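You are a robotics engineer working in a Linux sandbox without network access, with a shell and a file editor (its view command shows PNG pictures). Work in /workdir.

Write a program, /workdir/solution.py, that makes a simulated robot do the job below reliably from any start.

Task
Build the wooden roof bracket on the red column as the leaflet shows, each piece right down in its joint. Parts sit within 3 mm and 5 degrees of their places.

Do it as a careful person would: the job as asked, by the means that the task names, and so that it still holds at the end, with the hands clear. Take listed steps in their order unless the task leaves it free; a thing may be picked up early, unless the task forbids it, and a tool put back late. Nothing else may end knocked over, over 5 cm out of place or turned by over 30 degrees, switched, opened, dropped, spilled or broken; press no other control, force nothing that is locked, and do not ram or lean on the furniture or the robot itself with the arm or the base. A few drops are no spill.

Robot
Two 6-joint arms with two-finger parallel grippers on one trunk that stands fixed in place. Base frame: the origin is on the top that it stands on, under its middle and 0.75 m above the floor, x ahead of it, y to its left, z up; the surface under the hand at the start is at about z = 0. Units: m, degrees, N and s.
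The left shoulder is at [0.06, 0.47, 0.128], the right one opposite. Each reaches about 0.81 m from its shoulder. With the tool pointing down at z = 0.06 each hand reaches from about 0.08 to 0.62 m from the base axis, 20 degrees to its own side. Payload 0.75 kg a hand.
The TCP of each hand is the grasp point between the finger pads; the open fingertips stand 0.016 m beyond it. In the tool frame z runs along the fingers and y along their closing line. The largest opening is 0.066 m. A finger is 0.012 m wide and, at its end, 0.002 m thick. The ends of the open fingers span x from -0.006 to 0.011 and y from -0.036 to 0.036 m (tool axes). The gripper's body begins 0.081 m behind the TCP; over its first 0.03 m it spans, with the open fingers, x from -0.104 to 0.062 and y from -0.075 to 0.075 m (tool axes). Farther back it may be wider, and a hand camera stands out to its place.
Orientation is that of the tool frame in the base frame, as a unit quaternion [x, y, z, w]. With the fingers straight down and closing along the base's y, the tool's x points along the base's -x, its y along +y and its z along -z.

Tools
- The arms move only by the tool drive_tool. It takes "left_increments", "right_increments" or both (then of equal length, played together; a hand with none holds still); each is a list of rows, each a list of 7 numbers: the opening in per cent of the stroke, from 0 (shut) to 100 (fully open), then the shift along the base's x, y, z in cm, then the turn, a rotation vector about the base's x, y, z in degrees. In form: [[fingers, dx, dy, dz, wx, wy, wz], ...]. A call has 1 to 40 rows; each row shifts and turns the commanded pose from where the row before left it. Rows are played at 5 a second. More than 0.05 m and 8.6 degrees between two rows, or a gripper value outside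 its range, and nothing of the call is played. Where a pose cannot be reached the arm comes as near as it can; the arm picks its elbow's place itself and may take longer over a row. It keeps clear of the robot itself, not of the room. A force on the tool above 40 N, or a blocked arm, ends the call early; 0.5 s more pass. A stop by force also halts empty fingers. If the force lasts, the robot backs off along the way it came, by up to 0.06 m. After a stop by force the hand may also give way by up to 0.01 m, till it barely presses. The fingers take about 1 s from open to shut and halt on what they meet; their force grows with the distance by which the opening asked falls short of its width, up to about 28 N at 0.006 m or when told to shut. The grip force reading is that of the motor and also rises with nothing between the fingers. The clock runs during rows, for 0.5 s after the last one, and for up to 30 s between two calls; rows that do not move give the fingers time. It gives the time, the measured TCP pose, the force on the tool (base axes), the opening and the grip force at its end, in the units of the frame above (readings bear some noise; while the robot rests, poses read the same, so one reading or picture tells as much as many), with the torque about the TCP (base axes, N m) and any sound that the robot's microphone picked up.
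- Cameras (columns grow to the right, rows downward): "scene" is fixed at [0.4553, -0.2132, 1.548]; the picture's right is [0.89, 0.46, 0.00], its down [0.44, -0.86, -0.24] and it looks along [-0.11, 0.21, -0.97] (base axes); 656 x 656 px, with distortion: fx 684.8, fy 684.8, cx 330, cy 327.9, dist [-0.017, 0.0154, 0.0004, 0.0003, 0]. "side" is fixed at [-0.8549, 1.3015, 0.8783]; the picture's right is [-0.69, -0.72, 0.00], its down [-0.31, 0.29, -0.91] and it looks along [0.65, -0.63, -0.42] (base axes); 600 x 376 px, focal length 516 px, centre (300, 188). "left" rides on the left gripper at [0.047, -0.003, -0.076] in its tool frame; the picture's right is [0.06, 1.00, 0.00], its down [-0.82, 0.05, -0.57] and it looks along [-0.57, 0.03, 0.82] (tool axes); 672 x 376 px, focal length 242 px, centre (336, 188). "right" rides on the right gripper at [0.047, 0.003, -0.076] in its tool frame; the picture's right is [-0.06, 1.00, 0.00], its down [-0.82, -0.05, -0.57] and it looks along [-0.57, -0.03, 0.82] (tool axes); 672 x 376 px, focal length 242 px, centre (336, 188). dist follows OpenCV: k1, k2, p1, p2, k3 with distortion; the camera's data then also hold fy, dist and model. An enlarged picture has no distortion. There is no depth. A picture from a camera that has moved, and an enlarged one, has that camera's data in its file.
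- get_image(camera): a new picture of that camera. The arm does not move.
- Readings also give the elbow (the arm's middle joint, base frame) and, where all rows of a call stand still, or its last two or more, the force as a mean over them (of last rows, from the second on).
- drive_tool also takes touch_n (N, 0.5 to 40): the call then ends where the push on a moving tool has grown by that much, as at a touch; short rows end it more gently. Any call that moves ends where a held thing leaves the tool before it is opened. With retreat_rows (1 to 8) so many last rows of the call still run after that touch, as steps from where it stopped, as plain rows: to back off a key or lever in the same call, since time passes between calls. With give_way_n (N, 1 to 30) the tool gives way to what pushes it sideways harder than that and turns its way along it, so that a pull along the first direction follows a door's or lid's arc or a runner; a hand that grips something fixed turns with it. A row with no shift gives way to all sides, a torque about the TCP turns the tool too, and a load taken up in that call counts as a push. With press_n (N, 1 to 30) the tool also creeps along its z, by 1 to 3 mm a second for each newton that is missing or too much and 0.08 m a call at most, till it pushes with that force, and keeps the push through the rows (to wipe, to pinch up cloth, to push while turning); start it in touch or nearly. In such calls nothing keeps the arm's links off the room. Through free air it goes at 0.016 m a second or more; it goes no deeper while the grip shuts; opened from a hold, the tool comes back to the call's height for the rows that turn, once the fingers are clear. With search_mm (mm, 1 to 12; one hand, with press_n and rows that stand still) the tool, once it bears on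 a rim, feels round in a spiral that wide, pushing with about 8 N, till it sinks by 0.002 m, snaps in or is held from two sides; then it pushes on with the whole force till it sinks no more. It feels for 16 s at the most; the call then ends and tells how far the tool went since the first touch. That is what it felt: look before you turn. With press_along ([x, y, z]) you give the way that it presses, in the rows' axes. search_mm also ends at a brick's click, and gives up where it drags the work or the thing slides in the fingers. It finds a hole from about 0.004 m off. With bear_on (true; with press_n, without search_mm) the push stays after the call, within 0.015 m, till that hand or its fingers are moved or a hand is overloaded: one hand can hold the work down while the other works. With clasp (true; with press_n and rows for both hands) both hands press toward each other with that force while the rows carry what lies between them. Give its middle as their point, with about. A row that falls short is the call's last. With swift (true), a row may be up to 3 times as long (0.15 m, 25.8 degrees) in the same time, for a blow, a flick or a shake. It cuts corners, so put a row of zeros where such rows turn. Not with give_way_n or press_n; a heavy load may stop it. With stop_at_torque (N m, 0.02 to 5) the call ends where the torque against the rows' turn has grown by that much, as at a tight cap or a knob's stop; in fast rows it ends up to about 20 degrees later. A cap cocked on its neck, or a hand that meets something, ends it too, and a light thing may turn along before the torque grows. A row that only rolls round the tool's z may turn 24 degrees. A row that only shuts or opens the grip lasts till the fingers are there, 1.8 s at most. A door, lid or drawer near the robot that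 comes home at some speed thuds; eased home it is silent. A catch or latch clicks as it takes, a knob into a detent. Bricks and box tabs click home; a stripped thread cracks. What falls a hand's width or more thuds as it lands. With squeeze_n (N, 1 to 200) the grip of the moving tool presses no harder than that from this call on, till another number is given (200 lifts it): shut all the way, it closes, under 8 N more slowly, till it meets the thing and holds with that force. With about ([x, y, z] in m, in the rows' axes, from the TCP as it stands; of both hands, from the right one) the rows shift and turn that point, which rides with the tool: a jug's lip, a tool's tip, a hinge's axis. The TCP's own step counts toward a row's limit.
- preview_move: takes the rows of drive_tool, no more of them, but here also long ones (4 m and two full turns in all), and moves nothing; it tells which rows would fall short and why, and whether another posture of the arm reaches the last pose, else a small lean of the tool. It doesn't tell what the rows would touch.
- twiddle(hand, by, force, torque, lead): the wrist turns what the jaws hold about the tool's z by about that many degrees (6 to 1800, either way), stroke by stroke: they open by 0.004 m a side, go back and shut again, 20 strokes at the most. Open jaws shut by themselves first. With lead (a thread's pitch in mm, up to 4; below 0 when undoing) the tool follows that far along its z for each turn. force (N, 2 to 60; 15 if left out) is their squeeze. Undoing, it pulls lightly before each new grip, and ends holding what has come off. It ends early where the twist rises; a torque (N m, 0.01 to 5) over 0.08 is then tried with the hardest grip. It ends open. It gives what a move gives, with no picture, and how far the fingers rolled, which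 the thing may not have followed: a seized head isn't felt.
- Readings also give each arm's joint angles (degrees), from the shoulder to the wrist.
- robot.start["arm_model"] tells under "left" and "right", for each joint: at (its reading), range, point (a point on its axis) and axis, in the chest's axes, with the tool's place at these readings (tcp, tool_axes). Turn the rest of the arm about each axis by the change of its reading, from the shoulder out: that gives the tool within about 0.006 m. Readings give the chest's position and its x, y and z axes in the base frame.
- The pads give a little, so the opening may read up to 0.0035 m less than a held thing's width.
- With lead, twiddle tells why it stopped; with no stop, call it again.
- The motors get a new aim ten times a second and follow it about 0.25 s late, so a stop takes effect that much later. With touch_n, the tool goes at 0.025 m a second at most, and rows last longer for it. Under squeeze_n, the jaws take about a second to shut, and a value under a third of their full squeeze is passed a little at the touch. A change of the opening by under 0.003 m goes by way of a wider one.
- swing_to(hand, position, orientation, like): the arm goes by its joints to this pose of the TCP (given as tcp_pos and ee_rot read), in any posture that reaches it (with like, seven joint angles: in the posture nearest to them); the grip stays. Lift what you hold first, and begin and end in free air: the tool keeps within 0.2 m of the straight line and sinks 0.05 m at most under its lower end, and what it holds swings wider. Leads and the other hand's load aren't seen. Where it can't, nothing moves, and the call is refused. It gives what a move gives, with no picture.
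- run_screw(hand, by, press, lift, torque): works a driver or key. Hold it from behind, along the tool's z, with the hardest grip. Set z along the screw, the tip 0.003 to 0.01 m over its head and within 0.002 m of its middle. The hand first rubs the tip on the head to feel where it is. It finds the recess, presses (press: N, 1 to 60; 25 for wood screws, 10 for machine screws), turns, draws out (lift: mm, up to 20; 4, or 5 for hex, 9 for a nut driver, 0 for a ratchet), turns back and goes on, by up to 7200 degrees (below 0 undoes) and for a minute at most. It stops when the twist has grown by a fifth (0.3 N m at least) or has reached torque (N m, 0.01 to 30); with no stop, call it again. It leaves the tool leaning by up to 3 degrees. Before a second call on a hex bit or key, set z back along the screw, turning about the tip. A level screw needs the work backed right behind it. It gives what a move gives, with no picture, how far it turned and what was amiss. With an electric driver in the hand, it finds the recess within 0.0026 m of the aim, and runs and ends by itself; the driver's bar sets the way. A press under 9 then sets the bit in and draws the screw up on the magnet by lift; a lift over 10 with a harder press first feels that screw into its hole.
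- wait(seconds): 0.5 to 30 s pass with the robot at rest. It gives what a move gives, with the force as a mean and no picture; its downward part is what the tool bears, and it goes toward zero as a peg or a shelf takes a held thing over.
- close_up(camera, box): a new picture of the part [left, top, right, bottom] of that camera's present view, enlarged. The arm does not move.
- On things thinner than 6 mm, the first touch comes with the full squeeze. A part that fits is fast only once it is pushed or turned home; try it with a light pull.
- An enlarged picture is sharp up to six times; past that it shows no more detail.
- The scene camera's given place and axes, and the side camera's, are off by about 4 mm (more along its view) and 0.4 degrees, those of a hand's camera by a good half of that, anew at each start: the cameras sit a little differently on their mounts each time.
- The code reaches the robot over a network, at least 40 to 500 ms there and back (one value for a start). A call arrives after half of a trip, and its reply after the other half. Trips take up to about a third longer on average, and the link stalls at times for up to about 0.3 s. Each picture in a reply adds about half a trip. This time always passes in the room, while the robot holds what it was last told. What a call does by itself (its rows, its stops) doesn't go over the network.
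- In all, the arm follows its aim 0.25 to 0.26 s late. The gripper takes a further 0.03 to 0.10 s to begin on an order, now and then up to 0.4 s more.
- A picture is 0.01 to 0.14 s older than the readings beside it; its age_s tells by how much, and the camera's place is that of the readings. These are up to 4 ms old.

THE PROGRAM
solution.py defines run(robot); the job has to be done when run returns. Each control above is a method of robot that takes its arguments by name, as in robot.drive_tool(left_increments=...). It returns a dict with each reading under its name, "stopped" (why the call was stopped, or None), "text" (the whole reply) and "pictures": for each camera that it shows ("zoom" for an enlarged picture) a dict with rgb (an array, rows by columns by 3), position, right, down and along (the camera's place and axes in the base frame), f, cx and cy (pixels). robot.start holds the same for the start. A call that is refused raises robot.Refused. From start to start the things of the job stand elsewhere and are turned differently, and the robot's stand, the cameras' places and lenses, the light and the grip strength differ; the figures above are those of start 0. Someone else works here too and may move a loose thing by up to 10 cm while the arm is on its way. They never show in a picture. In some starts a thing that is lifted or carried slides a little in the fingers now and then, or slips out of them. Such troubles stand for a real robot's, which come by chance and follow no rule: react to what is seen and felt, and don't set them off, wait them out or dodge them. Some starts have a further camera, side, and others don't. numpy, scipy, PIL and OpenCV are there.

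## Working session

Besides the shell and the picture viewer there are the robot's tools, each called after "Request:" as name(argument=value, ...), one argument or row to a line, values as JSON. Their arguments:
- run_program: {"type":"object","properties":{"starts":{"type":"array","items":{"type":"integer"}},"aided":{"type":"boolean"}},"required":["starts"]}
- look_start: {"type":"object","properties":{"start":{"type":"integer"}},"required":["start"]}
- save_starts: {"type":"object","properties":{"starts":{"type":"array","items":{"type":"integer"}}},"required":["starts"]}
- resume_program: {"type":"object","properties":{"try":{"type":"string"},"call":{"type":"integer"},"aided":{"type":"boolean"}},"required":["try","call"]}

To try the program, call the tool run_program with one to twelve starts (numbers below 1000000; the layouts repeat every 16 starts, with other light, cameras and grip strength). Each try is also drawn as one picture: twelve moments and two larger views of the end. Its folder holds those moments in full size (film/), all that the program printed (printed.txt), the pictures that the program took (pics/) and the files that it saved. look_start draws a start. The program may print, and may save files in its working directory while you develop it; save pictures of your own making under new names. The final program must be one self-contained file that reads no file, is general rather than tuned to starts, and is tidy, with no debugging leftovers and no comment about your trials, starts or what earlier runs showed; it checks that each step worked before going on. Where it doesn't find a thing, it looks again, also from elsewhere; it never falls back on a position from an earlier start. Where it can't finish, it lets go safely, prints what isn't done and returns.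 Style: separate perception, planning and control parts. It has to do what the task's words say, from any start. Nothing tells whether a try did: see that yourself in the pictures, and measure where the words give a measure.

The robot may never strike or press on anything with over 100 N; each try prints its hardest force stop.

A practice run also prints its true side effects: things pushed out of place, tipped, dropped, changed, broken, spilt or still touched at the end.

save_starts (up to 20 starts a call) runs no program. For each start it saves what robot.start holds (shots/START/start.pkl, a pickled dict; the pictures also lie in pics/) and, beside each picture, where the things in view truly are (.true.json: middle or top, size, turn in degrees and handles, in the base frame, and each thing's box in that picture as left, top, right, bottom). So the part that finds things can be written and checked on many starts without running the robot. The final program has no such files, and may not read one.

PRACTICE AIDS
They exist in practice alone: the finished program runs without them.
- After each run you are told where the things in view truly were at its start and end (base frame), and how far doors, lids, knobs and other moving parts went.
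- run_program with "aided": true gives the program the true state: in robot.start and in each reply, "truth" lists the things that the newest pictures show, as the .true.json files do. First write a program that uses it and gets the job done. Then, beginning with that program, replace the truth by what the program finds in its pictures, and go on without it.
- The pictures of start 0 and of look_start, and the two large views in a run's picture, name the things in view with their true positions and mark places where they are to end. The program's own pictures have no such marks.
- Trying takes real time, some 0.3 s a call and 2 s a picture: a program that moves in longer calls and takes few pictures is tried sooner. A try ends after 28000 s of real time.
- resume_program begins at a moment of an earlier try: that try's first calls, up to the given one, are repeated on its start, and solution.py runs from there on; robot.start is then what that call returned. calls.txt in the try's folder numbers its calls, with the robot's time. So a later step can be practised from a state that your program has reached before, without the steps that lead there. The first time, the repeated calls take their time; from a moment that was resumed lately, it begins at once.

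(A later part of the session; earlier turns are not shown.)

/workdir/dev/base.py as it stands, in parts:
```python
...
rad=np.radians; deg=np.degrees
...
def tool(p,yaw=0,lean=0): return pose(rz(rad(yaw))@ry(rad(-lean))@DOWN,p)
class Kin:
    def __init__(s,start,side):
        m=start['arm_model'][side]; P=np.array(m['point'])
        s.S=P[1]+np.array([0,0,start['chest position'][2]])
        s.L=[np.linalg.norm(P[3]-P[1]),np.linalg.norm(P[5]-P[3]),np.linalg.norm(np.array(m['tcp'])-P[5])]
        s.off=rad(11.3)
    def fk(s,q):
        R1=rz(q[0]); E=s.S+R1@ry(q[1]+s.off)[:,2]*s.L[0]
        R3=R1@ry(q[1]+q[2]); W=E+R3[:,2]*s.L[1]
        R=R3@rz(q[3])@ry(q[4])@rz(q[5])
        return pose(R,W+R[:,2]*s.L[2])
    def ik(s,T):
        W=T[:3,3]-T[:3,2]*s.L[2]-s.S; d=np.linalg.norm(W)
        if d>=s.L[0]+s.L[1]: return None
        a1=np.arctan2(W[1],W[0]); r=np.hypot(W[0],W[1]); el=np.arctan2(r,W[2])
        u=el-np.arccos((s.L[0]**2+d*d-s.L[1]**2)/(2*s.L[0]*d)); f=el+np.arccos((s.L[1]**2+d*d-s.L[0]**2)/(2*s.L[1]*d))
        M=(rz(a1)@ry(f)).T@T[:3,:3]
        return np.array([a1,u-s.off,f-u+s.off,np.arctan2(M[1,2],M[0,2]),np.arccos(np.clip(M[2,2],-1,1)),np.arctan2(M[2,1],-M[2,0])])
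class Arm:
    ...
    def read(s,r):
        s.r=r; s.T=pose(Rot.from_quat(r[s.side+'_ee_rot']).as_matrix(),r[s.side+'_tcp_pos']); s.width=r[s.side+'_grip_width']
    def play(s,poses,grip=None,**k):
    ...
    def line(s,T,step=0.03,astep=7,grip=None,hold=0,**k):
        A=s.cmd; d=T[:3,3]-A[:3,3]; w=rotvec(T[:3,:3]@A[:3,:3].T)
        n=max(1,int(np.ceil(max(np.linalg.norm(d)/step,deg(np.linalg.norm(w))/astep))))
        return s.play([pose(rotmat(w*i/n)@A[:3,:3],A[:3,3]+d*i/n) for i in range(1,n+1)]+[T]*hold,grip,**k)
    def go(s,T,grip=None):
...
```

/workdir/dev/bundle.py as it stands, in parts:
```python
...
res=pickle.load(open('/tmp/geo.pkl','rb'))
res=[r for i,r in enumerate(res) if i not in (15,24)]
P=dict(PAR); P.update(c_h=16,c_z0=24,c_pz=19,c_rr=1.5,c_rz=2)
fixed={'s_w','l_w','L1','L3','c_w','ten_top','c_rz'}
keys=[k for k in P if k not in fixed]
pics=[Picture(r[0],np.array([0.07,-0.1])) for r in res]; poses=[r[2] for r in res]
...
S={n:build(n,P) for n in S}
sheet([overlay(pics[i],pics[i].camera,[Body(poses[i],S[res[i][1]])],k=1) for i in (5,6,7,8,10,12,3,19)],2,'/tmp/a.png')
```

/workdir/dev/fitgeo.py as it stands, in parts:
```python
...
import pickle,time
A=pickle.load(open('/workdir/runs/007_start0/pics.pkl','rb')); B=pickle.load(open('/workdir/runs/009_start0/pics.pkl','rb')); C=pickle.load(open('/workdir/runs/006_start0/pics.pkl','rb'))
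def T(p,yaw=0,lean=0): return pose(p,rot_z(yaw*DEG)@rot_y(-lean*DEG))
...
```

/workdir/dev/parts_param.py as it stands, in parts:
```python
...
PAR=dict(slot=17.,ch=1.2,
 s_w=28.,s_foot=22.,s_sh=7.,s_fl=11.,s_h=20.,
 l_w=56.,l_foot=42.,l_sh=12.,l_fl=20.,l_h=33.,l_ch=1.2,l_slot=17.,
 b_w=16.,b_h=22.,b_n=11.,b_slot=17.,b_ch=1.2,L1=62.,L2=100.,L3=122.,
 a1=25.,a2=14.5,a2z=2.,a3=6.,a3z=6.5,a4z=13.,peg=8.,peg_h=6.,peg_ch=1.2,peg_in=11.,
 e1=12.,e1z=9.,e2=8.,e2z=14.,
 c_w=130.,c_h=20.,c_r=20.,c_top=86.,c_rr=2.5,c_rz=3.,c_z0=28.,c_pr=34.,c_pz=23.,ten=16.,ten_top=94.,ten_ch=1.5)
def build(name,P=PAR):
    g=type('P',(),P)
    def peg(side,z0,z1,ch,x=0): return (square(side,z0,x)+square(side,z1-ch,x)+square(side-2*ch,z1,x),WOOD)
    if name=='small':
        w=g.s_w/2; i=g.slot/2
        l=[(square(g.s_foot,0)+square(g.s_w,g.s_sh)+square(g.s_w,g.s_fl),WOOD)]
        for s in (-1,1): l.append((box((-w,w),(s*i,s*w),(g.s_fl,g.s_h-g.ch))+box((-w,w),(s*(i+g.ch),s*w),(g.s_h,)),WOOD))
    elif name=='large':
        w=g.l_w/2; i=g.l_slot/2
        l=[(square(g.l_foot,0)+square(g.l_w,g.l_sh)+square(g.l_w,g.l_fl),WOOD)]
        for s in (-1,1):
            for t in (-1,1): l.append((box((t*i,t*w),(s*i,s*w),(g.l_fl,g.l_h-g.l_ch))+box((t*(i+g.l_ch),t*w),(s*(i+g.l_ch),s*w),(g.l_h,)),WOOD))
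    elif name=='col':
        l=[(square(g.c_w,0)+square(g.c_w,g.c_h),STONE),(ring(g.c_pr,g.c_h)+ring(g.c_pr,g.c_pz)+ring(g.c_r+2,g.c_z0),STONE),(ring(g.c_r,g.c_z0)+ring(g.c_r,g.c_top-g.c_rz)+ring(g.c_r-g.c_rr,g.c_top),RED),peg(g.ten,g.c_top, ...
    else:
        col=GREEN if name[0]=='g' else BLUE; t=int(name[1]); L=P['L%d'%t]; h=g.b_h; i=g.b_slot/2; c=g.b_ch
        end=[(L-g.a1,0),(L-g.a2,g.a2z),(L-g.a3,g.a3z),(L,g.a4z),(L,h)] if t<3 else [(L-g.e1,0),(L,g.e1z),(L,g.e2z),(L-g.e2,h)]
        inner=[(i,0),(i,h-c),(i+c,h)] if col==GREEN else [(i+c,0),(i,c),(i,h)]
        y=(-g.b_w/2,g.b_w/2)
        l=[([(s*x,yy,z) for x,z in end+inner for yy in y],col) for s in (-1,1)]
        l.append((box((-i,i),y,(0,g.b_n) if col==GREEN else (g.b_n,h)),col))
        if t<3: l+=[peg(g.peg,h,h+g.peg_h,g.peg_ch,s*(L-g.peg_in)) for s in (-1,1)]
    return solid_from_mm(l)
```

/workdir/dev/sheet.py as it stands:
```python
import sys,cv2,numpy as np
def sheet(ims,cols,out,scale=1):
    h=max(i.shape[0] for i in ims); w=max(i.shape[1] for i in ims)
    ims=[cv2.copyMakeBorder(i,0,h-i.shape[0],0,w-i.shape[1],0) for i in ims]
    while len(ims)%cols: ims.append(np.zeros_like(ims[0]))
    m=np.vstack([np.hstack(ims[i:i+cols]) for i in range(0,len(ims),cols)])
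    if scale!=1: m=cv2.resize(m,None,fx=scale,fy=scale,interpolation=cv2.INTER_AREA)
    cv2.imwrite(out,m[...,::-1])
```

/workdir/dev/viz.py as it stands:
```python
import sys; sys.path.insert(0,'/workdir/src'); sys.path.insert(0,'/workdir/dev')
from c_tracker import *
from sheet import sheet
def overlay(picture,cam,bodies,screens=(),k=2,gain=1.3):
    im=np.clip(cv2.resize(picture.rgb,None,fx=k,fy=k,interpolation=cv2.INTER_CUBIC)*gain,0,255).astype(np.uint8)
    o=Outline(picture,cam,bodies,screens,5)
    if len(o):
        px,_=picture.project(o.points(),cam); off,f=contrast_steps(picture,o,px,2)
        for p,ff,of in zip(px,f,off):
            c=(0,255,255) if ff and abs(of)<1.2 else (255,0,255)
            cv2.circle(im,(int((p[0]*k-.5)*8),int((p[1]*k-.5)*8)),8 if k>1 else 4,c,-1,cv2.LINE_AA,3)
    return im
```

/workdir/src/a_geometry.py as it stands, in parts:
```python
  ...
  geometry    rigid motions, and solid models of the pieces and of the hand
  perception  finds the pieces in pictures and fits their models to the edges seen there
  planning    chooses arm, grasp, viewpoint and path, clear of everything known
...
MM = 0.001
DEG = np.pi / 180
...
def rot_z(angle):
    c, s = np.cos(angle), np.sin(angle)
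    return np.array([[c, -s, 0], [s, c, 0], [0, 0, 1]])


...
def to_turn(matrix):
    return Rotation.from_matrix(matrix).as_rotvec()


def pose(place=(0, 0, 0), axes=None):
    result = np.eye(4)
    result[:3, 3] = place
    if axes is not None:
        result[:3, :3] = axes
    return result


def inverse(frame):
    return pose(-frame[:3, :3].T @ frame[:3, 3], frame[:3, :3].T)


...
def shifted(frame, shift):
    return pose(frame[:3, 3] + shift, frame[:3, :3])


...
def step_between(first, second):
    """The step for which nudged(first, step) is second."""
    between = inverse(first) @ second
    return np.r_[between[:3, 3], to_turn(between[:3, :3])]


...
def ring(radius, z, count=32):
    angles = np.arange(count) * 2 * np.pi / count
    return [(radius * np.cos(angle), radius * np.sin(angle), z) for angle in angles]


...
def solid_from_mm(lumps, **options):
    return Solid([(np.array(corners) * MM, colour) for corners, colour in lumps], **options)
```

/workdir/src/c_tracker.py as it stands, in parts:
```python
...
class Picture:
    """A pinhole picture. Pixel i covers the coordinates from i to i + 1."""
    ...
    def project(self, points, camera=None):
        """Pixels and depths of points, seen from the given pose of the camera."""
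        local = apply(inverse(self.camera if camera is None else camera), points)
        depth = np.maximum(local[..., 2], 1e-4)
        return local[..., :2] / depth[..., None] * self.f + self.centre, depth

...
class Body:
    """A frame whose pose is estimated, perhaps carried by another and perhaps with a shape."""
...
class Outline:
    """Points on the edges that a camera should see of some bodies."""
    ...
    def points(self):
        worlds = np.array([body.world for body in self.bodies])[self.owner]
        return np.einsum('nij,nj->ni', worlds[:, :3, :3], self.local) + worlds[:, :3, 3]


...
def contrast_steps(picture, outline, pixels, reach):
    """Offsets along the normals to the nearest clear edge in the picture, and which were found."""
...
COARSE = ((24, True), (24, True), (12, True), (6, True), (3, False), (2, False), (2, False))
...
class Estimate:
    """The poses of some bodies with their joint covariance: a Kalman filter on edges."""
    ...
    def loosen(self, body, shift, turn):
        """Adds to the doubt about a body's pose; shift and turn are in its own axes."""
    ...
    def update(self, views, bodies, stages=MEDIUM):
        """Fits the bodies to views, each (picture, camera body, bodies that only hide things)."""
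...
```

View /tmp/a.png

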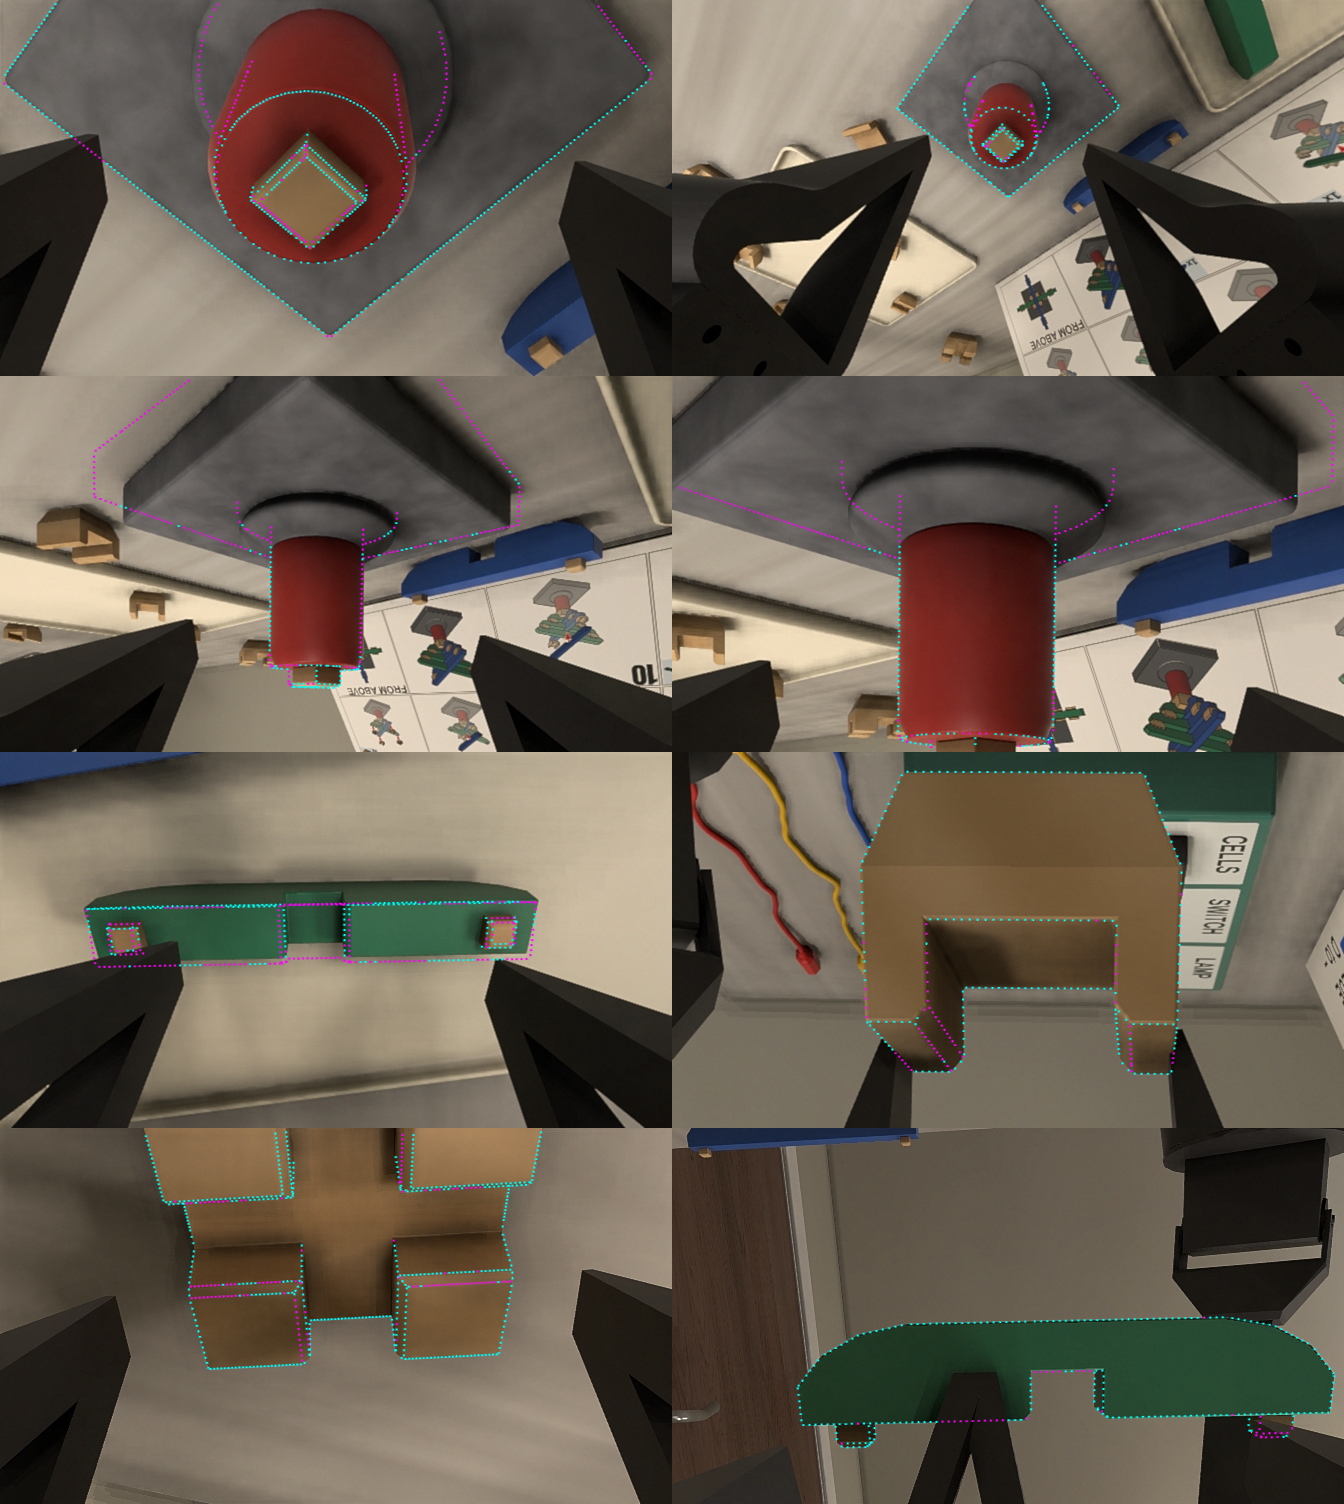

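```bash
cd /workdir/dev; python3 - <<'EOF'
s=open('parts_param.py').read()
s=s.replace("ring(g.c_r,g.c_z0)+","ring(g.c_r,g.c_z0+0.3)+")
open('parts_param.py','w').write(s)
s=open('bundle.py').read()
s=s.replace("res=[r for i,r in enumerate(res) if i not in (15,24)]","""res=[r for i,r in enumerate(res) if r[1]=='col']
PAR.update(c_h=18,c_z0=26,c_pz=22,c_rr=2,c_rz=4,c_r=21.5,c_pr=35)
res2=[]
for r in res:
    pic=Picture(r[0],np.array([0.07,-0.1])); b=Body(pose((.341,.118,0),rot_z(DEG)),build('col',PAR)); e=Estimate(); e.loosen(b,0.01,2*DEG)
    e.update([(pic,Body(pic.camera),[])],[b],((40,True),)+COARSE[:4]); res2.append((r[0],r[1],b.local))
res=res2""")
s=s.replace("P.update(c_h=16,c_z0=24,c_pz=19,c_rr=1.5,c_rz=2)","").replace("'ten_top','c_rz'}","'ten_top'}").replace("if k not in fixed]","if k not in fixed and k[0] in 'ct']")
s=s.replace("(5,6,7,8,10,12,3,19)","range(4)").replace("geo2","geo3")
open('bundle2.py','w').write(s)
EOF
python3 bundle2.py | tail -2
```

```text
10 1748 0.15535428363745862
ch=1.20(1.00) c_h=18.32(0.10) c_r=22.29(0.03) c_top=84.90(0.09) c_rr=2.59(0.04) c_rz=5.88(0.15) c_z0=30.92(0.09) c_pr=35.78(0.11) c_pz=25.17(0.25) ten=16.34(0.07) ten_ch=1.30(0.07)
```

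View /tmp/a.png

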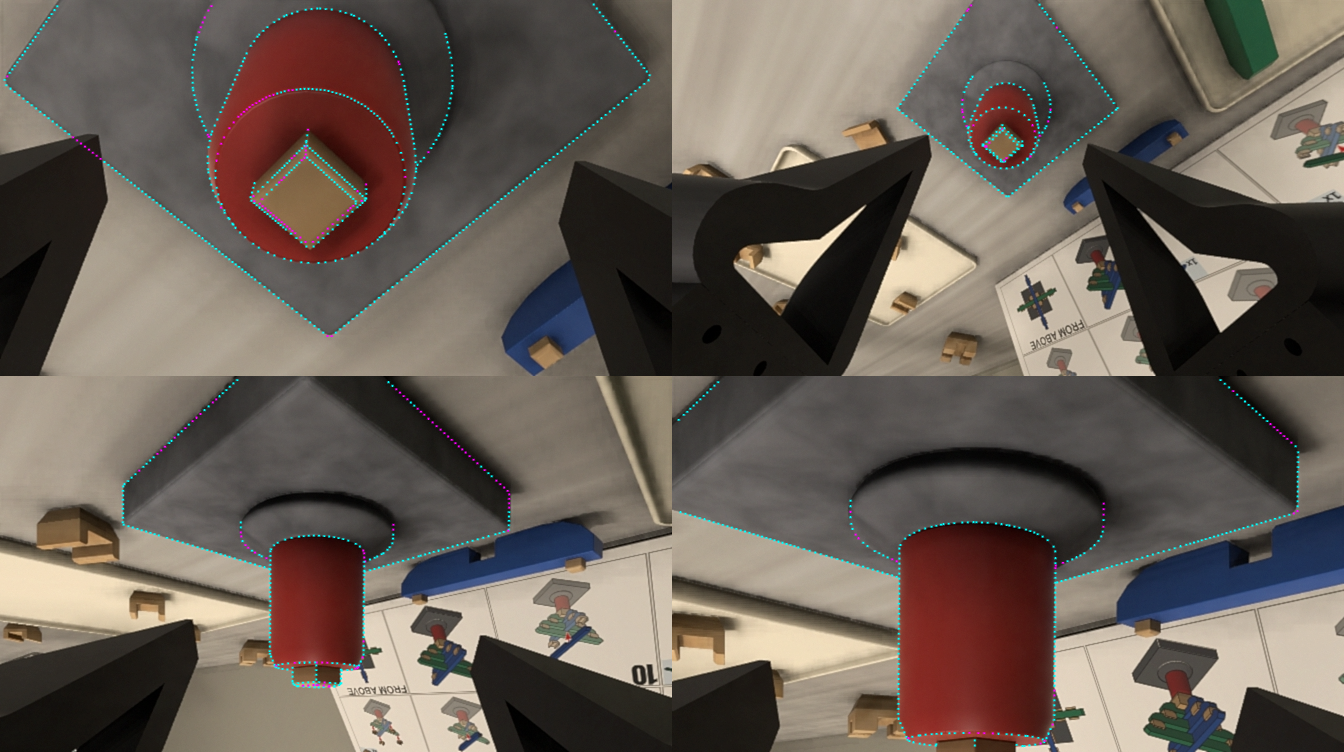

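```bash
cd /workdir/dev; cat > fitfinger.py <<'EOF'
from viz import *
import pickle
from scipy.spatial import cKDTree
C=pickle.load(open('/workdir/runs/006_start0/pics.pkl','rb')); B=pickle.load(open('/workdir/runs/009_start0/pics.pkl','rb'))
data=[]; M={'left':[],'right':[]}
for s in range(16):
    d=pickle.load(open(f'/workdir/shots/{s}/start.pkl','rb'))
    for side in M:
        m=d['arm_model'][side]; T=pose(d[side+'_tcp_pos'],Rotation.from_matrix(np.array(m['tool_axes']).T).as_matrix())
        pic=Picture(d['pictures'][side],np.zeros(2)); M[side].append(inverse(T)@pic.camera)
        data.append((pic,side,d[side+'_grip_width'],(s,side)))
        if s<3: print(side,np.round(M[side][-1][:3,3],4),np.round(to_turn(M[side][-1][:3,:3])/DEG,2),pic.f,d['pictures'][side].keys())
print(sorted(set(round(d[0].f,1) for d in data)))
MT={k:M[k][0] for k in M}
for r in [C[i] for i in (1,21,23,25)]: data.append((Picture(r[4],np.zeros(2)),r[1],r[3],(0,r[1])))
P=dict(x0=-2.2,x1=7.2,X0=-9.,X1=14.,t0=2.,T1=8.,zt=16.,y0=0.,Y0=0.)
def finger(P,sg):
    g=type('P',(),P)
    return solid_from_mm([(box((g.x0,g.x1),(sg*g.y0,sg*(g.y0+g.t0)),(g.zt,))+box((g.X0,g.X1),(sg*g.Y0,sg*(g.Y0+g.T1)),(g.zt-30,)),BLACK)])
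keys=list(P); ids=sorted(set(d[3] for d in data)); off={k:np.zeros(3) for k in ids}
for reach in (10,10,8,6,4,3,3,2,2):
    rows=[];rs=[];N=len(keys)+3*len(ids)
    for sg in (-1,1):
        S=finger(P,sg); D={}
        feat=lambda s:np.c_[s.points,s.faces.sum(1)*0.01]
        for k in keys:
            Q=dict(P);Q[k]+=.02;s2=finger(Q,sg); j=cKDTree(feat(s2)).query(feat(S))[1]; d=s2.points[j]-S.points; d-=s2.tangents[j]*np.sum(d*s2.tangents[j],1)[:,None]; D[k]=d/.02
        for pic,side,w,i in data:
            cam=shifted(MT[side],off[i]); b=Body(pose((0,sg*w/2,0)),S); o=Outline(pic,cam,[b],[],4); px,dep=pic.project(o.points(),cam)
            of,f=contrast_steps(pic,o,px,reach*(2 if pic.f>400 else 1)); f&=o.border&(o.local[:,2]>P['zt']*MM-0.027)
            g=np.c_[o.normal,-np.sum(o.normal*(px-pic.centre),1)/pic.f]@cam[:3,:3].T*(pic.f/dep)[:,None]
            J=np.zeros((len(o),N)); idx=cKDTree(S.points).query(o.local)[1]
            for k in keys: J[:,keys.index(k)]=np.sum(D[k][idx]*g,1)
            J[:,len(keys)+3*ids.index(i):][:,:3]=-g
            rows.append(J[f]);rs.append(of[f])
    J=np.vstack(rows);r=np.concatenate(rs);st=np.zeros(N)
    pr=np.r_[np.full(len(keys),1/2.**2),np.full(3*len(ids),1/.002**2)]; cur=np.r_[np.zeros(len(keys)),np.concatenate([off[k] for k in ids])]
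    for _ in range(5):
        w=4/(1+((r-J@st)/reach*2.5)**2)**2; H=J.T@(J*w[:,None])+np.diag(pr); st=np.linalg.solve(H,J.T@(w*r)-pr*cur)
    for k,v in zip(keys,st):P[k]+=v
    for n,k in enumerate(ids): off[k]+=st[len(keys)+3*n:][:3]
    print(len(r),np.median(abs(r-J@st)))
print({k:round(v,2) for k,v in P.items()}); O=np.array([off[k] for k in ids])*1000; print(O.mean(0),O.std(0),O[:2],abs(O).max(0))
sheet([overlay(p,shifted(MT[s],off[i]),[Body(pose((0,sg*w/2,0)),finger(P,sg)) for sg in (-1,1)],k=1,gain=2) for p,s,w,i in data[-6:]],2,'/tmp/a.png',0.8)
EOF
python3 fitfinger.py
cd /workdir; cat > solution.py <<'EOF'
import sys; sys.path.insert(0,'/workdir/dev')
from base import *
def run(robot):
    L=Arm(robot,'left'); R=Arm(robot,'right'); rng=np.random.default_rng(0)
    pics=[]
    def snap(A,name,b=[150,0,522,208]):
        p=robot.close_up(camera=A.side,box=b)['pictures']['zoom']; pics.append((name,A.side,A.T.copy(),A.cmd.copy(),p))
    c=np.array([0.324,-0.384,0.055])
    R.go(tool(c+[0,0,0.06],-20)); R.line(tool(c,-20)); snap(R,'a')
    for ax in range(3):
        for d in [2,2,2,2,-2,-2,-2,-2,-2,-2,2,2]:
            T=R.cmd.copy(); T[ax,3]+=d*0.001; R.line(T); snap(R,'a')
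    # joint-wise staircases
    for j in range(6):
        q=R.kin.ik(R.cmd)
        for d in [1,1,1,1,-1,-1,-1,-1,-1,-1,1,1]:
            q[j]+=rad(d*(0.3 if j<3 else 0.5)); R.line(R.kin.fk(q)); snap(R,'j%d'%j)
    pickle.dump((pics,R.log),open('pics.pkl','wb'))
EOF
```

```text
left [ 0.0472 -0.0026 -0.0763] [-28.13 -26.46  83.61] 241.6 dict_keys(['position', 'right', 'down', 'along', 'f', 'cx', 'cy', 'age_s', 'rgb'])
right [ 0.047   0.0034 -0.0757] [-26.92 -28.53  90.19] 241.6 dict_keys(['position', 'right', 'down', 'along', 'f', 'cx', 'cy', 'age_s', 'rgb'])
left [ 0.0472 -0.0029 -0.0762] [-28.07 -26.34  83.65] 241.6 dict_keys(['position', 'right', 'down', 'along', 'f', 'cx', 'cy', 'age_s', 'rgb'])
right [ 0.0477  0.0028 -0.0755] [-26.85 -28.45  90.21] 241.6 dict_keys(['position', 'right', 'down', 'along', 'f', 'cx', 'cy', 'age_s', 'rgb'])
left [ 0.0471 -0.0032 -0.0767] [-28.05 -26.46  83.57] 241.6 dict_keys(['position', 'right', 'down', 'along', 'f', 'cx', 'cy', 'age_s', 'rgb'])
right [ 0.0478  0.0026 -0.0759] [-26.84 -28.53  90.16] 241.6 dict_keys(['position', 'right', 'down', 'along', 'f', 'cx', 'cy', 'age_s', 'rgb'])
[241.6]
2688 0.5132082584172926
3104 0.21343841267165398
3324 0.18707982754843716
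3306 0.16977817413636376
3224 0.1503656201218228
3190 0.14196649487992785
3182 0.13882111251051393
3131 0.1255988749721948
3122 0.12173092161692871
{'x0': np.float64(-1.31), 'x1': np.float64(8.58), 'X0': np.float64(-11.82), 'X1': np.float64(14.6), 't0': np.float64(1.67), 'T1': np.float64(12.2), 'zt': np.float64(15.21), 'y0': np.float64(-0.02), 'Y0': np.float64(2.84)}
[-0.00052944 -0.22428879 -0.00087828] [1.8958009  1.16091141 3.05466398] [[ 2.56230881 -0.58121827 -2.60377943]
 [ 4.43972283 -2.22019174 -4.25089582]] [4.49458524 2.3510328  7.07068553]
```

Request:
run_program(
  starts=[0],
  aided=true,
)

```text
start 0: the program ran to its end; ended at 92 s after 219 calls; force stops 0; side effects: none; picture: runs/010_start0/film.png
truly, at the start (base frame, m): model column middle [0.341, 0.118, 0.047], turned -89.0 degrees; large block middle [0.597, -0.267, 0.017], turned -62.0 degrees; short green arm middle [0.337, 0.46, 0.018], turned 171.0 degrees; short blue arm middle [0.463, 0.146, 0.014], turned 93.0 degrees; small block middle [0.446, -0.214, 0.014], turned -179.0 degrees; small block middle [0.175, -0.175, 0.01], turned -100.0 degrees; small block middle [0.24, -0.269, 0.014], turned 109.0 degrees; small block middle [0.275, -0.002, 0.01], turned -119.0 degrees; long green arm middle [0.338, 0.36, 0.018], turned -1.0 degrees; long blue arm middle [0.411, 0.62, 0.014], turned 179.0 degrees; small block middle [0.065, -0.271, 0.01], turned -74.0 degrees; small block middle [0.362, -0.116, 0.014], turned 115.0 degrees; small block middle [0.166, 0.131, 0.01], turned 30.0 degrees; small block middle [0.324, -0.384, 0.01], turned -44.0 degrees; green beam middle [0.336, 0.268, 0.015], turned -1.0 degrees; blue beam middle [0.339, 0.406, 0.015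], turned -1.0 degrees
truly, at the end (base frame, m): model column middle [0.341, 0.118, 0.047], turned -89.0 degrees; large block middle [0.597, -0.267, 0.017], turned -62.0 degrees; short green arm middle [0.337, 0.46, 0.018], turned 171.0 degrees; short blue arm middle [0.463, 0.146, 0.014], turned 93.0 degrees; small block middle [0.446, -0.214, 0.014], turned -179.0 degrees; small block middle [0.175, -0.175, 0.01], turned -100.0 degrees; small block middle [0.24, -0.269, 0.014], turned 109.0 degrees; small block middle [0.275, -0.002, 0.01], turned -119.0 degrees; long green arm middle [0.338, 0.36, 0.018], turned -1.0 degrees; long blue arm middle [0.411, 0.62, 0.014], turned 179.0 degrees; small block middle [0.065, -0.271, 0.01], turned -74.0 degrees; small block middle [0.362, -0.116, 0.014], turned 115.0 degrees; small block middle [0.166, 0.131, 0.01], turned 30.0 degrees; small block middle [0.324, -0.384, 0.01], turned -44.0 degrees; green beam middle [0.336, 0.268, 0.015], turned -1.0 degrees; blue beam middle [0.339, 0.406, 0.015], turned -1.0 degrees
```

```bash
cd /workdir/dev; python3 - <<'EOF'
s=open('parts_param.py').read()
s=s.replace("def build(","""PAR.update(slot=16.8,ch=1.35,s_foot=21,s_sh=8,s_fl=12,l_sh=14,l_fl=21,l_ch=1.35,l_slot=16.8,b_slot=16.8,b_ch=1.35,a1=26,a2=15,b_w=15.9,b_h=21.9,
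 c_w=128.6,c_h=19.3,c_r=22,c_top=85,c_rr=2.55,c_rz=5.8,c_z0=31.7,c_pr=35.3,c_pz=26,ten=16,ten_ch=1.3)
def build(""")
open('parts_param.py','w').write(s)
EOF
cat > motion.py <<'EOF'
from viz import *
from parts_param import *
import pickle, base
np.set_printoptions(precision=2,suppress=True,linewidth=200,floatmode='fixed')
pics,log=pickle.load(open('/workdir/runs/010_start0/pics.pkl','rb'))
kin=base.Kin(pickle.load(open('/workdir/shots/0/start.pkl','rb')),'right')
S=build('small'); b=Body(pose((.324,-.384,0),rot_z(-44*DEG)),S)
mount=np.array(inverse(pics[0][2])@Picture(pics[0][4]).camera)
true_mount=shifted(mount,np.array([4.4,-2.2,-4.2])*MM)
E=np.eye(4); q0=None
for k,(name,side,T,cmd,p) in enumerate(pics):
    pic=Picture(p); Tr=pic.camera@inverse(mount)
    hand=Body(Tr@E); cam=Body(true_mount,None,hand); e=Estimate(); e.loosen(hand,0.01,3*DEG)
    fit=e.update([(pic,cam,[])],[b],COARSE+((2,False),)); E=inverse(Tr)@hand.local
    if k==0: T0=Tr; H0=hand.local.copy(); q0=kin.ik(Tr); qc0=kin.ik(cmd); print(step_between(Tr,hand.local)*[1e3,1e3,1e3,57.3,57.3,57.3])
    X=hand.local@inverse(H0)@np.r_[.324,-.384,0,1]; Xr=Tr@inverse(T0)@np.r_[.324,-.384,0,1]
    print(name,'cmd',(cmd[:3,3]-pics[0][3][:3,3])*1e3,'read',(Tr[:3,3]-T0[:3,3])*1e3,'err',(X-Xr)[:3]*1e3,to_turn(hand.local[:3,:3]@H0[:3,:3].T@T0[:3,:3]@Tr[:3,:3].T)/DEG,'cmd-q',(kin.ik(cmd)-kin.ik(Tr))/DEG) if k<37 else print(name,'dq %.2f'%((kin.ik(Tr)-q0)[int(name[1])]/DEG),'cmd-q %.2f'%((kin.ik(cmd)-kin.ik(Tr))[int(name[1])]/DEG),'err',(X-Xr)[:3]*1e3,to_turn(hand.local[:3,:3]@H0[:3,:3].T@T0[:3,:3]@Tr[:3,:3].T)/DEG)
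EOF
python3 motion.py
```

```text
[ 0.21  4.29 -1.25 -0.26  0.82  0.28]
a cmd [0.00 0.00 0.00] read [0.00 0.00 0.00] err [0.00 0.00 0.00] [ 0.00 -0.00 -0.00] cmd-q [-0.46  0.70  0.47  0.51 -0.88 -0.68]
a cmd [2.00 0.00 0.00] read [-0.33 -0.40 -2.45] err [-0.21  0.29 -0.21] [ 0.02 -0.06  0.04] cmd-q [-0.54  0.54  0.07  0.54 -0.75 -0.78]
a cmd [4.00 0.00 0.00] read [-0.71 -0.16 -3.24] err [ 0.02 -0.02 -0.41] [0.09 0.07 0.04] cmd-q [-0.75  0.73 -0.33  0.55 -0.69 -0.96]
a cmd [6.00 0.00 0.00] read [ 0.99 -0.30 -3.66] err [-0.16 -0.07 -0.19] [ 0.18 -0.27  0.19] cmd-q [-0.73  0.72 -0.42  0.54 -0.61 -0.86]
a cmd [8.00 0.00 0.00] read [ 2.17 -0.82 -4.71] err [-0.17 -0.04 -0.36] [ 0.46 -0.32  0.17] cmd-q [-0.67  0.60 -0.54  0.54 -0.62 -0.83]
a cmd [6.00 0.00 0.00] read [ 2.34 -0.70 -4.67] err [ 0.01 -0.16 -0.46] [ 0.36 -0.42  0.08] cmd-q [-0.56  0.27 -0.15  0.55 -0.63 -0.73]
a cmd [4.00 0.00 0.00] read [ 2.45 -0.80 -4.77] err [-0.08 -0.07 -0.32] [ 0.40 -0.48  0.07] cmd-q [-0.42 -0.07  0.23  0.55 -0.65 -0.58]
a cmd [2.00 0.00 0.00] read [ 0.15 -1.68 -5.76] err [-0.12 -0.06 -0.18] [-0.02 -0.08 -0.01] cmd-q [-0.27 -0.20  0.14  0.55 -0.59 -0.45]
a cmd [0.00 0.00 0.00] read [-1.03 -2.24 -5.66] err [-0.46  0.04  0.12] [-0.22  0.48 -0.03] cmd-q [-0.10 -0.28  0.26  0.54 -0.61 -0.25]
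a cmd [-2.00  0.00  0.00] read [-3.43 -2.52 -5.64] err [ 0.55  0.58 -0.49] [ 1.27 -1.34  0.41] cmd-q [-0.08 -0.19  0.15  0.55 -0.58 -0.33]
a cmd [-4.00  0.00  0.00] read [-5.00 -2.50 -5.33] err [ 0.50  0.68 -0.59] [ 1.22 -1.40  0.33] cmd-q [-0.05 -0.21  0.25  0.55 -0.64 -0.29]
a cmd [-2.00  0.00  0.00] read [-5.09 -2.50 -5.32] err [ 0.48  0.66 -0.57] [ 1.22 -1.39  0.38] cmd-q [-0.19  0.14 -0.15  0.55 -0.59 -0.43]
a cmd [0.00 0.00 0.00] read [-4.76 -2.43 -5.27] err [ 0.47  0.61 -0.59] [ 1.04 -1.37  0.32] cmd-q [-0.32  0.48 -0.52  0.56 -0.47 -0.50]
a cmd [0.00 2.00 0.00] read [-4.64 -1.87 -5.05] err [ 0.36  0.49 -0.70] [ 1.18 -1.39  0.36] cmd-q [-0.04  0.58 -0.58  0.57 -0.48 -0.28]
a cmd [0.00 4.00 0.00] read [-4.90 -0.60 -4.72] err [ 0.26  0.78 -0.86] [ 1.19 -1.31  0.33] cmd-q [ 0.08  0.73 -0.67  0.58 -0.50 -0.21]
a cmd [0.00 6.00 0.00] read [-4.10  1.29 -3.67] err [ 0.14  0.63 -0.39] [ 0.42 -0.40  0.06] cmd-q [ 0.14  0.88 -0.60  0.59 -0.49 -0.16]
a cmd [0.00 8.00 0.00] read [-3.74  3.80 -3.63] err [-0.54  0.38 -0.24] [ 0.32 -0.08  0.07] cmd-q [ 0.05  0.82 -0.52  0.61 -0.47 -0.24]
a cmd [0.00 6.00 0.00] read [-3.62  3.80 -3.52] err [-0.41  0.47 -0.37] [ 0.43 -0.24  0.02] cmd-q [-0.33  0.71 -0.37  0.61 -0.50 -0.63]
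a cmd [0.00 4.00 0.00] read [-3.22  2.55 -3.64] err [-0.30  0.26 -0.13] [ 0.10 -0.18  0.01] cmd-q [-0.43  0.59 -0.26  0.58 -0.48 -0.69]
a cmd [0.00 2.00 0.00] read [-2.89  1.19 -3.53] err [-0.15  0.18 -0.17] [ 0.12 -0.13  0.05] cmd-q [-0.53  0.52 -0.16  0.58 -0.50 -0.75]
a cmd [0.00 0.00 0.00] read [-2.29 -0.54 -3.55] err [ 0.24  0.46 -0.49] [ 0.96 -0.88  0.28] cmd-q [-0.54  0.39 -0.01  0.58 -0.54 -0.65]
a cmd [ 0.00 -2.00  0.00] read [-1.71 -2.50 -3.55] err [ 0.59  0.50 -0.75] [ 1.23 -1.43  0.36] cmd-q [-0.52  0.29  0.10  0.60 -0.56 -0.69]
a cmd [ 0.00 -4.00  0.00] read [-1.04 -4.33 -3.76] err [ 0.51  0.41 -0.59] [ 1.19 -1.49  0.38] cmd-q [-0.51  0.14  0.22  0.59 -0.54 -0.72]
a cmd [ 0.00 -2.00  0.00] read [-1.06 -4.53 -3.76] err [ 0.46  0.41 -0.67] [ 1.18 -1.41  0.38] cmd-q [-0.07  0.25  0.10  0.59 -0.53 -0.29]
a cmd [0.00 0.00 0.00] read [-1.77 -2.95 -3.67] err [ 0.52  0.55 -0.68] [ 1.21 -1.45  0.37] cmd-q [-0.03  0.41 -0.06  0.58 -0.54 -0.27]
a cmd [0.00 0.00 2.00] read [-2.21 -2.99 -3.63] err [ 0.61  0.47 -0.77] [ 1.18 -1.47  0.40] cmd-q [-0.05  0.16 -0.24  0.58 -0.22 -0.29]
a cmd [0.00 0.00 4.00] read [-3.51 -3.40 -3.67] err [ 0.56  0.51 -0.65] [ 1.21 -1.44  0.40] cmd-q [-0.07 -0.10 -0.42  0.61 -0.18 -0.33]
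a cmd [0.00 0.00 6.00] read [-4.26 -3.70 -2.73] err [ 0.37  0.59 -0.89] [ 1.35 -1.49  0.44] cmd-q [-0.06 -0.26 -0.49  0.61 -0.24 -0.30]
a cmd [0.00 0.00 8.00] read [-4.78 -3.60 -0.64] err [ 0.60  0.60 -0.78] [ 1.17 -1.50  0.38] cmd-q [-0.11 -0.17 -0.57  0.59 -0.26 -0.33]
a cmd [0.00 0.00 6.00] read [-4.41 -3.16 -0.56] err [ 0.61  0.53 -0.59] [ 1.28 -1.48  0.44] cmd-q [-0.18  0.08 -0.37  0.60 -0.58 -0.42]
a cmd [0.00 0.00 4.00] read [-2.88 -2.39 -0.50] err [ 0.54  0.55 -0.56] [ 1.35 -1.55  0.45] cmd-q [-0.23  0.30 -0.13  0.60 -0.61 -0.48]
a cmd [0.00 0.00 2.00] read [-1.46 -1.89 -0.56] err [ 0.48  0.49 -0.44] [ 1.30 -1.56  0.41] cmd-q [-0.24  0.52  0.07  0.61 -0.63 -0.45]
a cmd [ 0.00  0.00 -0.00] read [-0.42 -1.61 -1.24] err [-0.23  0.12 -0.20] [-0.03 -0.03 -0.09] cmd-q [-0.22  0.62  0.27  0.61 -0.73 -0.44]
a cmd [ 0.00  0.00 -2.00] read [ 0.05 -1.28 -2.31] err [-0.36 -0.15  0.09] [-0.23  0.21 -0.05] cmd-q [-0.25  0.69  0.42  0.60 -0.88 -0.47]
a cmd [ 0.00  0.00 -4.00] read [ 0.71 -1.11 -4.33] err [-0.39 -0.09  0.08] [-0.12  0.16  0.08] cmd-q [-0.24  0.65  0.46  0.60 -0.76 -0.45]
a cmd [ 0.00  0.00 -2.00] read [-0.40 -1.39 -5.03] err [-0.31 -0.22 -0.00] [-0.28  0.18 -0.09] cmd-q [-0.26  0.40  0.11  0.61 -0.33 -0.48]
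a cmd [ 0.00  0.00 -0.00] read [-1.77 -1.89 -5.01] err [-0.31 -0.02 -0.04] [ 0.12 -0.25  0.05] cmd-q [-0.25  0.12 -0.05  0.61 -0.35 -0.49]
j0 dq 0.01 cmd-q -0.17 err [-0.29 -0.28 -0.05] [-0.28  0.09 -0.21]
j0 dq 0.26 cmd-q -0.11 err [-0.29 -0.07 -0.11] [ 0.08 -0.01 -0.11]
j0 dq 0.42 cmd-q 0.02 err [ 0.18  0.60 -0.41] [ 0.74 -0.80  0.20]
j0 dq 0.97 cmd-q -0.23 err [-0.34  0.47 -0.12] [ 0.23 -0.23 -0.06]
j0 dq 0.97 cmd-q -0.53 err [-0.17  0.17 -0.49] [ 0.39 -0.24 -0.01]
j0 dq 0.62 cmd-q -0.48 err [-0.12  0.48 -0.29] [ 0.62 -0.63  0.12]
j0 dq 0.23 cmd-q -0.39 err [ 0.70  0.34 -0.74] [ 1.30 -1.53  0.40]
j0 dq 0.15 cmd-q -0.61 err [ 0.30  0.28 -0.64] [ 0.99 -1.18  0.25]
j0 dq -0.19 cmd-q -0.57 err [ 0.43  0.72 -0.63] [ 1.22 -1.51  0.37]
j0 dq -0.68 cmd-q -0.38 err [ 0.52  0.60 -0.75] [ 1.17 -1.47  0.38]
j0 dq -0.67 cmd-q -0.09 err [ 0.59  0.60 -0.69] [ 1.17 -1.44  0.38]
j0 dq -0.47 cmd-q 0.01 err [ 0.68  0.57 -0.70] [ 1.29 -1.59  0.42]
j1 dq 0.47 cmd-q 0.53 err [ 0.46  0.29 -0.63] [ 1.27 -1.51  0.41]
j1 dq 0.46 cmd-q 0.84 err [ 0.39  0.32 -0.74] [ 1.24 -1.46  0.42]
j1 dq 0.70 cmd-q 0.90 err [ 0.50  0.42 -0.85] [ 1.17 -1.47  0.37]
j1 dq 1.07 cmd-q 0.83 err [ 0.55  0.31 -0.79] [ 1.20 -1.46  0.38]
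j1 dq 1.13 cmd-q 0.47 err [ 0.54  0.40 -0.83] [ 1.16 -1.37  0.35]
j1 dq 1.17 cmd-q 0.13 err [ 0.31  0.40 -0.77] [ 1.22 -1.40  0.31]
j1 dq 0.99 cmd-q 0.01 err [ 0.54  0.54 -0.88] [ 1.18 -1.44  0.28]
j1 dq 0.85 cmd-q -0.15 err [ 0.49  0.66 -1.00] [ 1.23 -1.45  0.37]
j1 dq 0.44 cmd-q -0.04 err [ 0.56  0.47 -0.77] [ 1.29 -1.50  0.33]
j1 dq 0.37 cmd-q -0.27 err [ 0.59  0.51 -0.68] [ 1.31 -1.53  0.34]
j1 dq 0.34 cmd-q 0.05 err [ 0.54  0.52 -0.80] [ 1.29 -1.49  0.37]
j1 dq 0.35 cmd-q 0.35 err [ 0.38  0.47 -0.90] [ 1.23 -1.47  0.33]
j2 dq 0.83 cmd-q -0.06 err [ 0.52  0.49 -0.67] [ 1.31 -1.45  0.39]
j2 dq 0.89 cmd-q 0.18 err [ 0.50  0.44 -0.64] [ 1.15 -1.36  0.33]
j2 dq 1.43 cmd-q -0.06 err [ 0.32  0.37 -0.93] [ 1.13 -1.35  0.34]
j2 dq 1.51 cmd-q 0.16 err [ 0.44  0.42 -0.92] [ 1.30 -1.49  0.40]
j2 dq 1.52 cmd-q -0.15 err [ 0.40  0.42 -0.94] [ 1.28 -1.46  0.41]
j2 dq 1.52 cmd-q -0.45 err [ 0.39  0.38 -0.87] [ 1.24 -1.46  0.40]
j2 dq 1.48 cmd-q -0.71 err [ 0.29  0.50 -0.84] [ 1.24 -1.36  0.35]
j2 dq 0.98 cmd-q -0.51 err [ 0.58  0.45 -0.67] [ 1.29 -1.42  0.40]
j2 dq 0.68 cmd-q -0.51 err [ 0.69  0.52 -0.57] [ 1.31 -1.59  0.39]
j2 dq 0.42 cmd-q -0.55 err [ 0.70  0.31 -0.75] [ 1.28 -1.50  0.37]
j2 dq 0.41 cmd-q -0.23 err [ 0.59  0.26 -0.64] [ 1.04 -1.21  0.30]
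j2 dq 0.41 cmd-q 0.06 err [ 0.13  0.05 -0.27] [ 0.35 -0.38  0.03]
j3 dq -0.11 cmd-q 1.12 err [ 0.52  0.63 -0.66] [ 1.22 -1.54  0.45]
j3 dq 0.52 cmd-q 0.99 err [ 0.29  0.27 -0.39] [ 0.99 -1.11  0.30]
j3 dq 1.14 cmd-q 0.88 err [-0.06  0.09 -0.04] [ 0.09 -0.11 -0.04]
j3 dq 1.81 cmd-q 0.70 err [ 0.40  0.21 -0.27] [ 0.38 -0.47  0.03]
j3 dq 1.57 cmd-q 0.45 err [-0.24  0.16 -0.12] [ 0.21 -0.12  0.08]
j3 dq 0.91 cmd-q 0.60 err [-0.03  0.25  0.03] [-0.07  0.12 -0.04]
j3 dq 0.47 cmd-q 0.54 err [-0.16 -0.15 -0.25] [-0.08  0.08 -0.20]
j3 dq 0.14 cmd-q 0.37 err [-0.26  0.16 -0.11] [-0.01  0.00 -0.17]
j3 dq -0.73 cmd-q 0.74 err [ 0.63  0.48 -0.72] [ 1.27 -1.48  0.42]
j3 dq -1.13 cmd-q 0.64 err [ 0.44  0.36 -0.67] [ 1.29 -1.47  0.44]
j3 dq -1.14 cmd-q 1.16 err [ 0.44  0.33 -0.70] [ 1.20 -1.44  0.40]
j3 dq -0.48 cmd-q 0.99 err [ 0.60  0.69 -0.79] [ 1.27 -1.53  0.42]
j4 dq -0.33 cmd-q -0.04 err [ 0.51  0.46 -0.82] [ 1.27 -1.47  0.34]
j4 dq 0.50 cmd-q -0.38 err [ 0.37  0.54 -0.85] [ 1.30 -1.46  0.38]
j4 dq 0.51 cmd-q 0.11 err [ 0.27  0.54 -0.81] [ 1.32 -1.40  0.42]
j4 dq 1.55 cmd-q -0.43 err [ 0.31  0.61 -0.86] [ 1.18 -1.28  0.34]
j4 dq 1.58 cmd-q -0.96 err [ 0.43  0.83 -0.93] [ 1.32 -1.43  0.43]
j4 dq 1.20 cmd-q -1.08 err [ 0.44  0.73 -0.82] [ 1.22 -1.46  0.37]
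j4 dq 0.21 cmd-q -0.59 err [ 0.29  0.55 -0.75] [ 1.39 -1.36  0.41]
j4 dq 0.11 cmd-q -0.99 err [ 0.40  0.42 -0.92] [ 1.24 -1.42  0.36]
j4 dq -0.60 cmd-q -0.78 err [ 0.43  0.23 -0.48] [ 0.95 -1.05  0.27]
j4 dq -1.34 cmd-q -0.54 err [-0.16 -0.22 -0.05] [-0.13  0.07 -0.03]
j4 dq -1.21 cmd-q -0.17 err [-0.18 -0.26  0.13] [-0.19  0.10 -0.05]
j4 dq -0.77 cmd-q -0.11 err [ 0.56  0.52 -0.64] [ 1.28 -1.48  0.44]
j5 dq -0.27 cmd-q 0.09 err [ 0.49  0.52 -0.56] [ 1.12 -1.36  0.36]
j5 dq 0.34 cmd-q -0.02 err [ 0.08  0.18 -0.19] [ 0.35 -0.36  0.06]
j5 dq 0.96 cmd-q -0.14 err [ 0.04  0.06 -0.21] [ 0.20 -0.22 -0.10]
j5 dq 1.54 cmd-q -0.21 err [-0.42 -0.00 -0.07] [-0.12  0.13 -0.09]
j5 dq 1.46 cmd-q -0.64 err [-0.23 -0.09 -0.23] [-0.11  0.09 -0.20]
j5 dq 0.86 cmd-q -0.53 err [-0.52  0.16 -0.11] [ 0.18 -0.03  0.02]
j5 dq 0.17 cmd-q -0.34 err [-0.47  0.01  0.32] [-0.13  0.18 -0.12]
j5 dq 0.17 cmd-q -0.85 err [ 0.33  0.41 -0.38] [ 1.14 -1.41  0.45]
j5 dq -0.29 cmd-q -0.88 err [ 0.42  0.50 -1.01] [ 1.16 -1.45  0.40]
j5 dq -0.74 cmd-q -0.94 err [ 0.69  0.56 -0.75] [ 1.29 -1.51  0.42]
j5 dq -0.74 cmd-q -0.44 err [ 0.66  0.56 -0.70] [ 1.24 -1.39  0.40]
j5 dq -0.71 cmd-q 0.04 err [ 0.71  0.48 -0.74] [ 1.25 -1.51  0.39]
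```

```bash
cd /workdir; cat > solution.py <<'EOF'
import sys; sys.path.insert(0,'/workdir/dev')
from base import *
def run(robot):
    L=Arm(robot,'left'); out={}
    L.go(tool((0.32,0.06,0.2),-50,10)); q0=L.kin.ik(L.cmd); fk=L.kin.fk
    def q(): return deg(L.kin.ik(L.T)-q0)
    def seq(offs): L.play([fk(q0+rad(np.array(o)*np.ones(6))) for o in offs]); return q()
    def test(name,back,ramp,n=6):
        r=[]
        for i in range(n): r.append(seq(back+ramp))
        out[name]=np.array(r)
    test('step2',[-2,-2,-2],[0])
    test('step2neg',[2,2,2],[0])
    test('ramp4',[-2,-3,-3],[-2.25,-1.5,-.75,0])
    test('slow',[-2,-2,-2],list(np.linspace(-1.4,0,8)))
    test('ease',[-2,-3,-3],[-2,-1.2,-.7,-.4,-.2,-.1,0])
    test('dither',[2,2],[-1.5,-1.5,1.1,1.1,-.8,-.8,.6,.6,-.45,-.45,.3,.3,0])
    seq([-2,-2,-2,0]); out['creep']=np.array([seq([0]) for i in range(10)])
    seq([-2,-2,-2,0]); out['stair']=np.array([seq([0.06*i]) for i in range(25)])
    seq([-2,-2,-2,0]); r=[]
    for i in range(20): r.append(seq([0.06*i+0.1,0.06*i-0.35]))
    out['pulse']=np.array(r)
    pickle.dump(out,open('out.pkl','wb'))
    np.set_printoptions(precision=2,suppress=True,floatmode='fixed',linewidth=200)
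    with open('res.txt','w') as f:
        for k,v in out.items(): print(k,v.std(0) if len(v)==6 else '',file=f); print(v.T,file=f)
EOF
```

```text
(no output)
```

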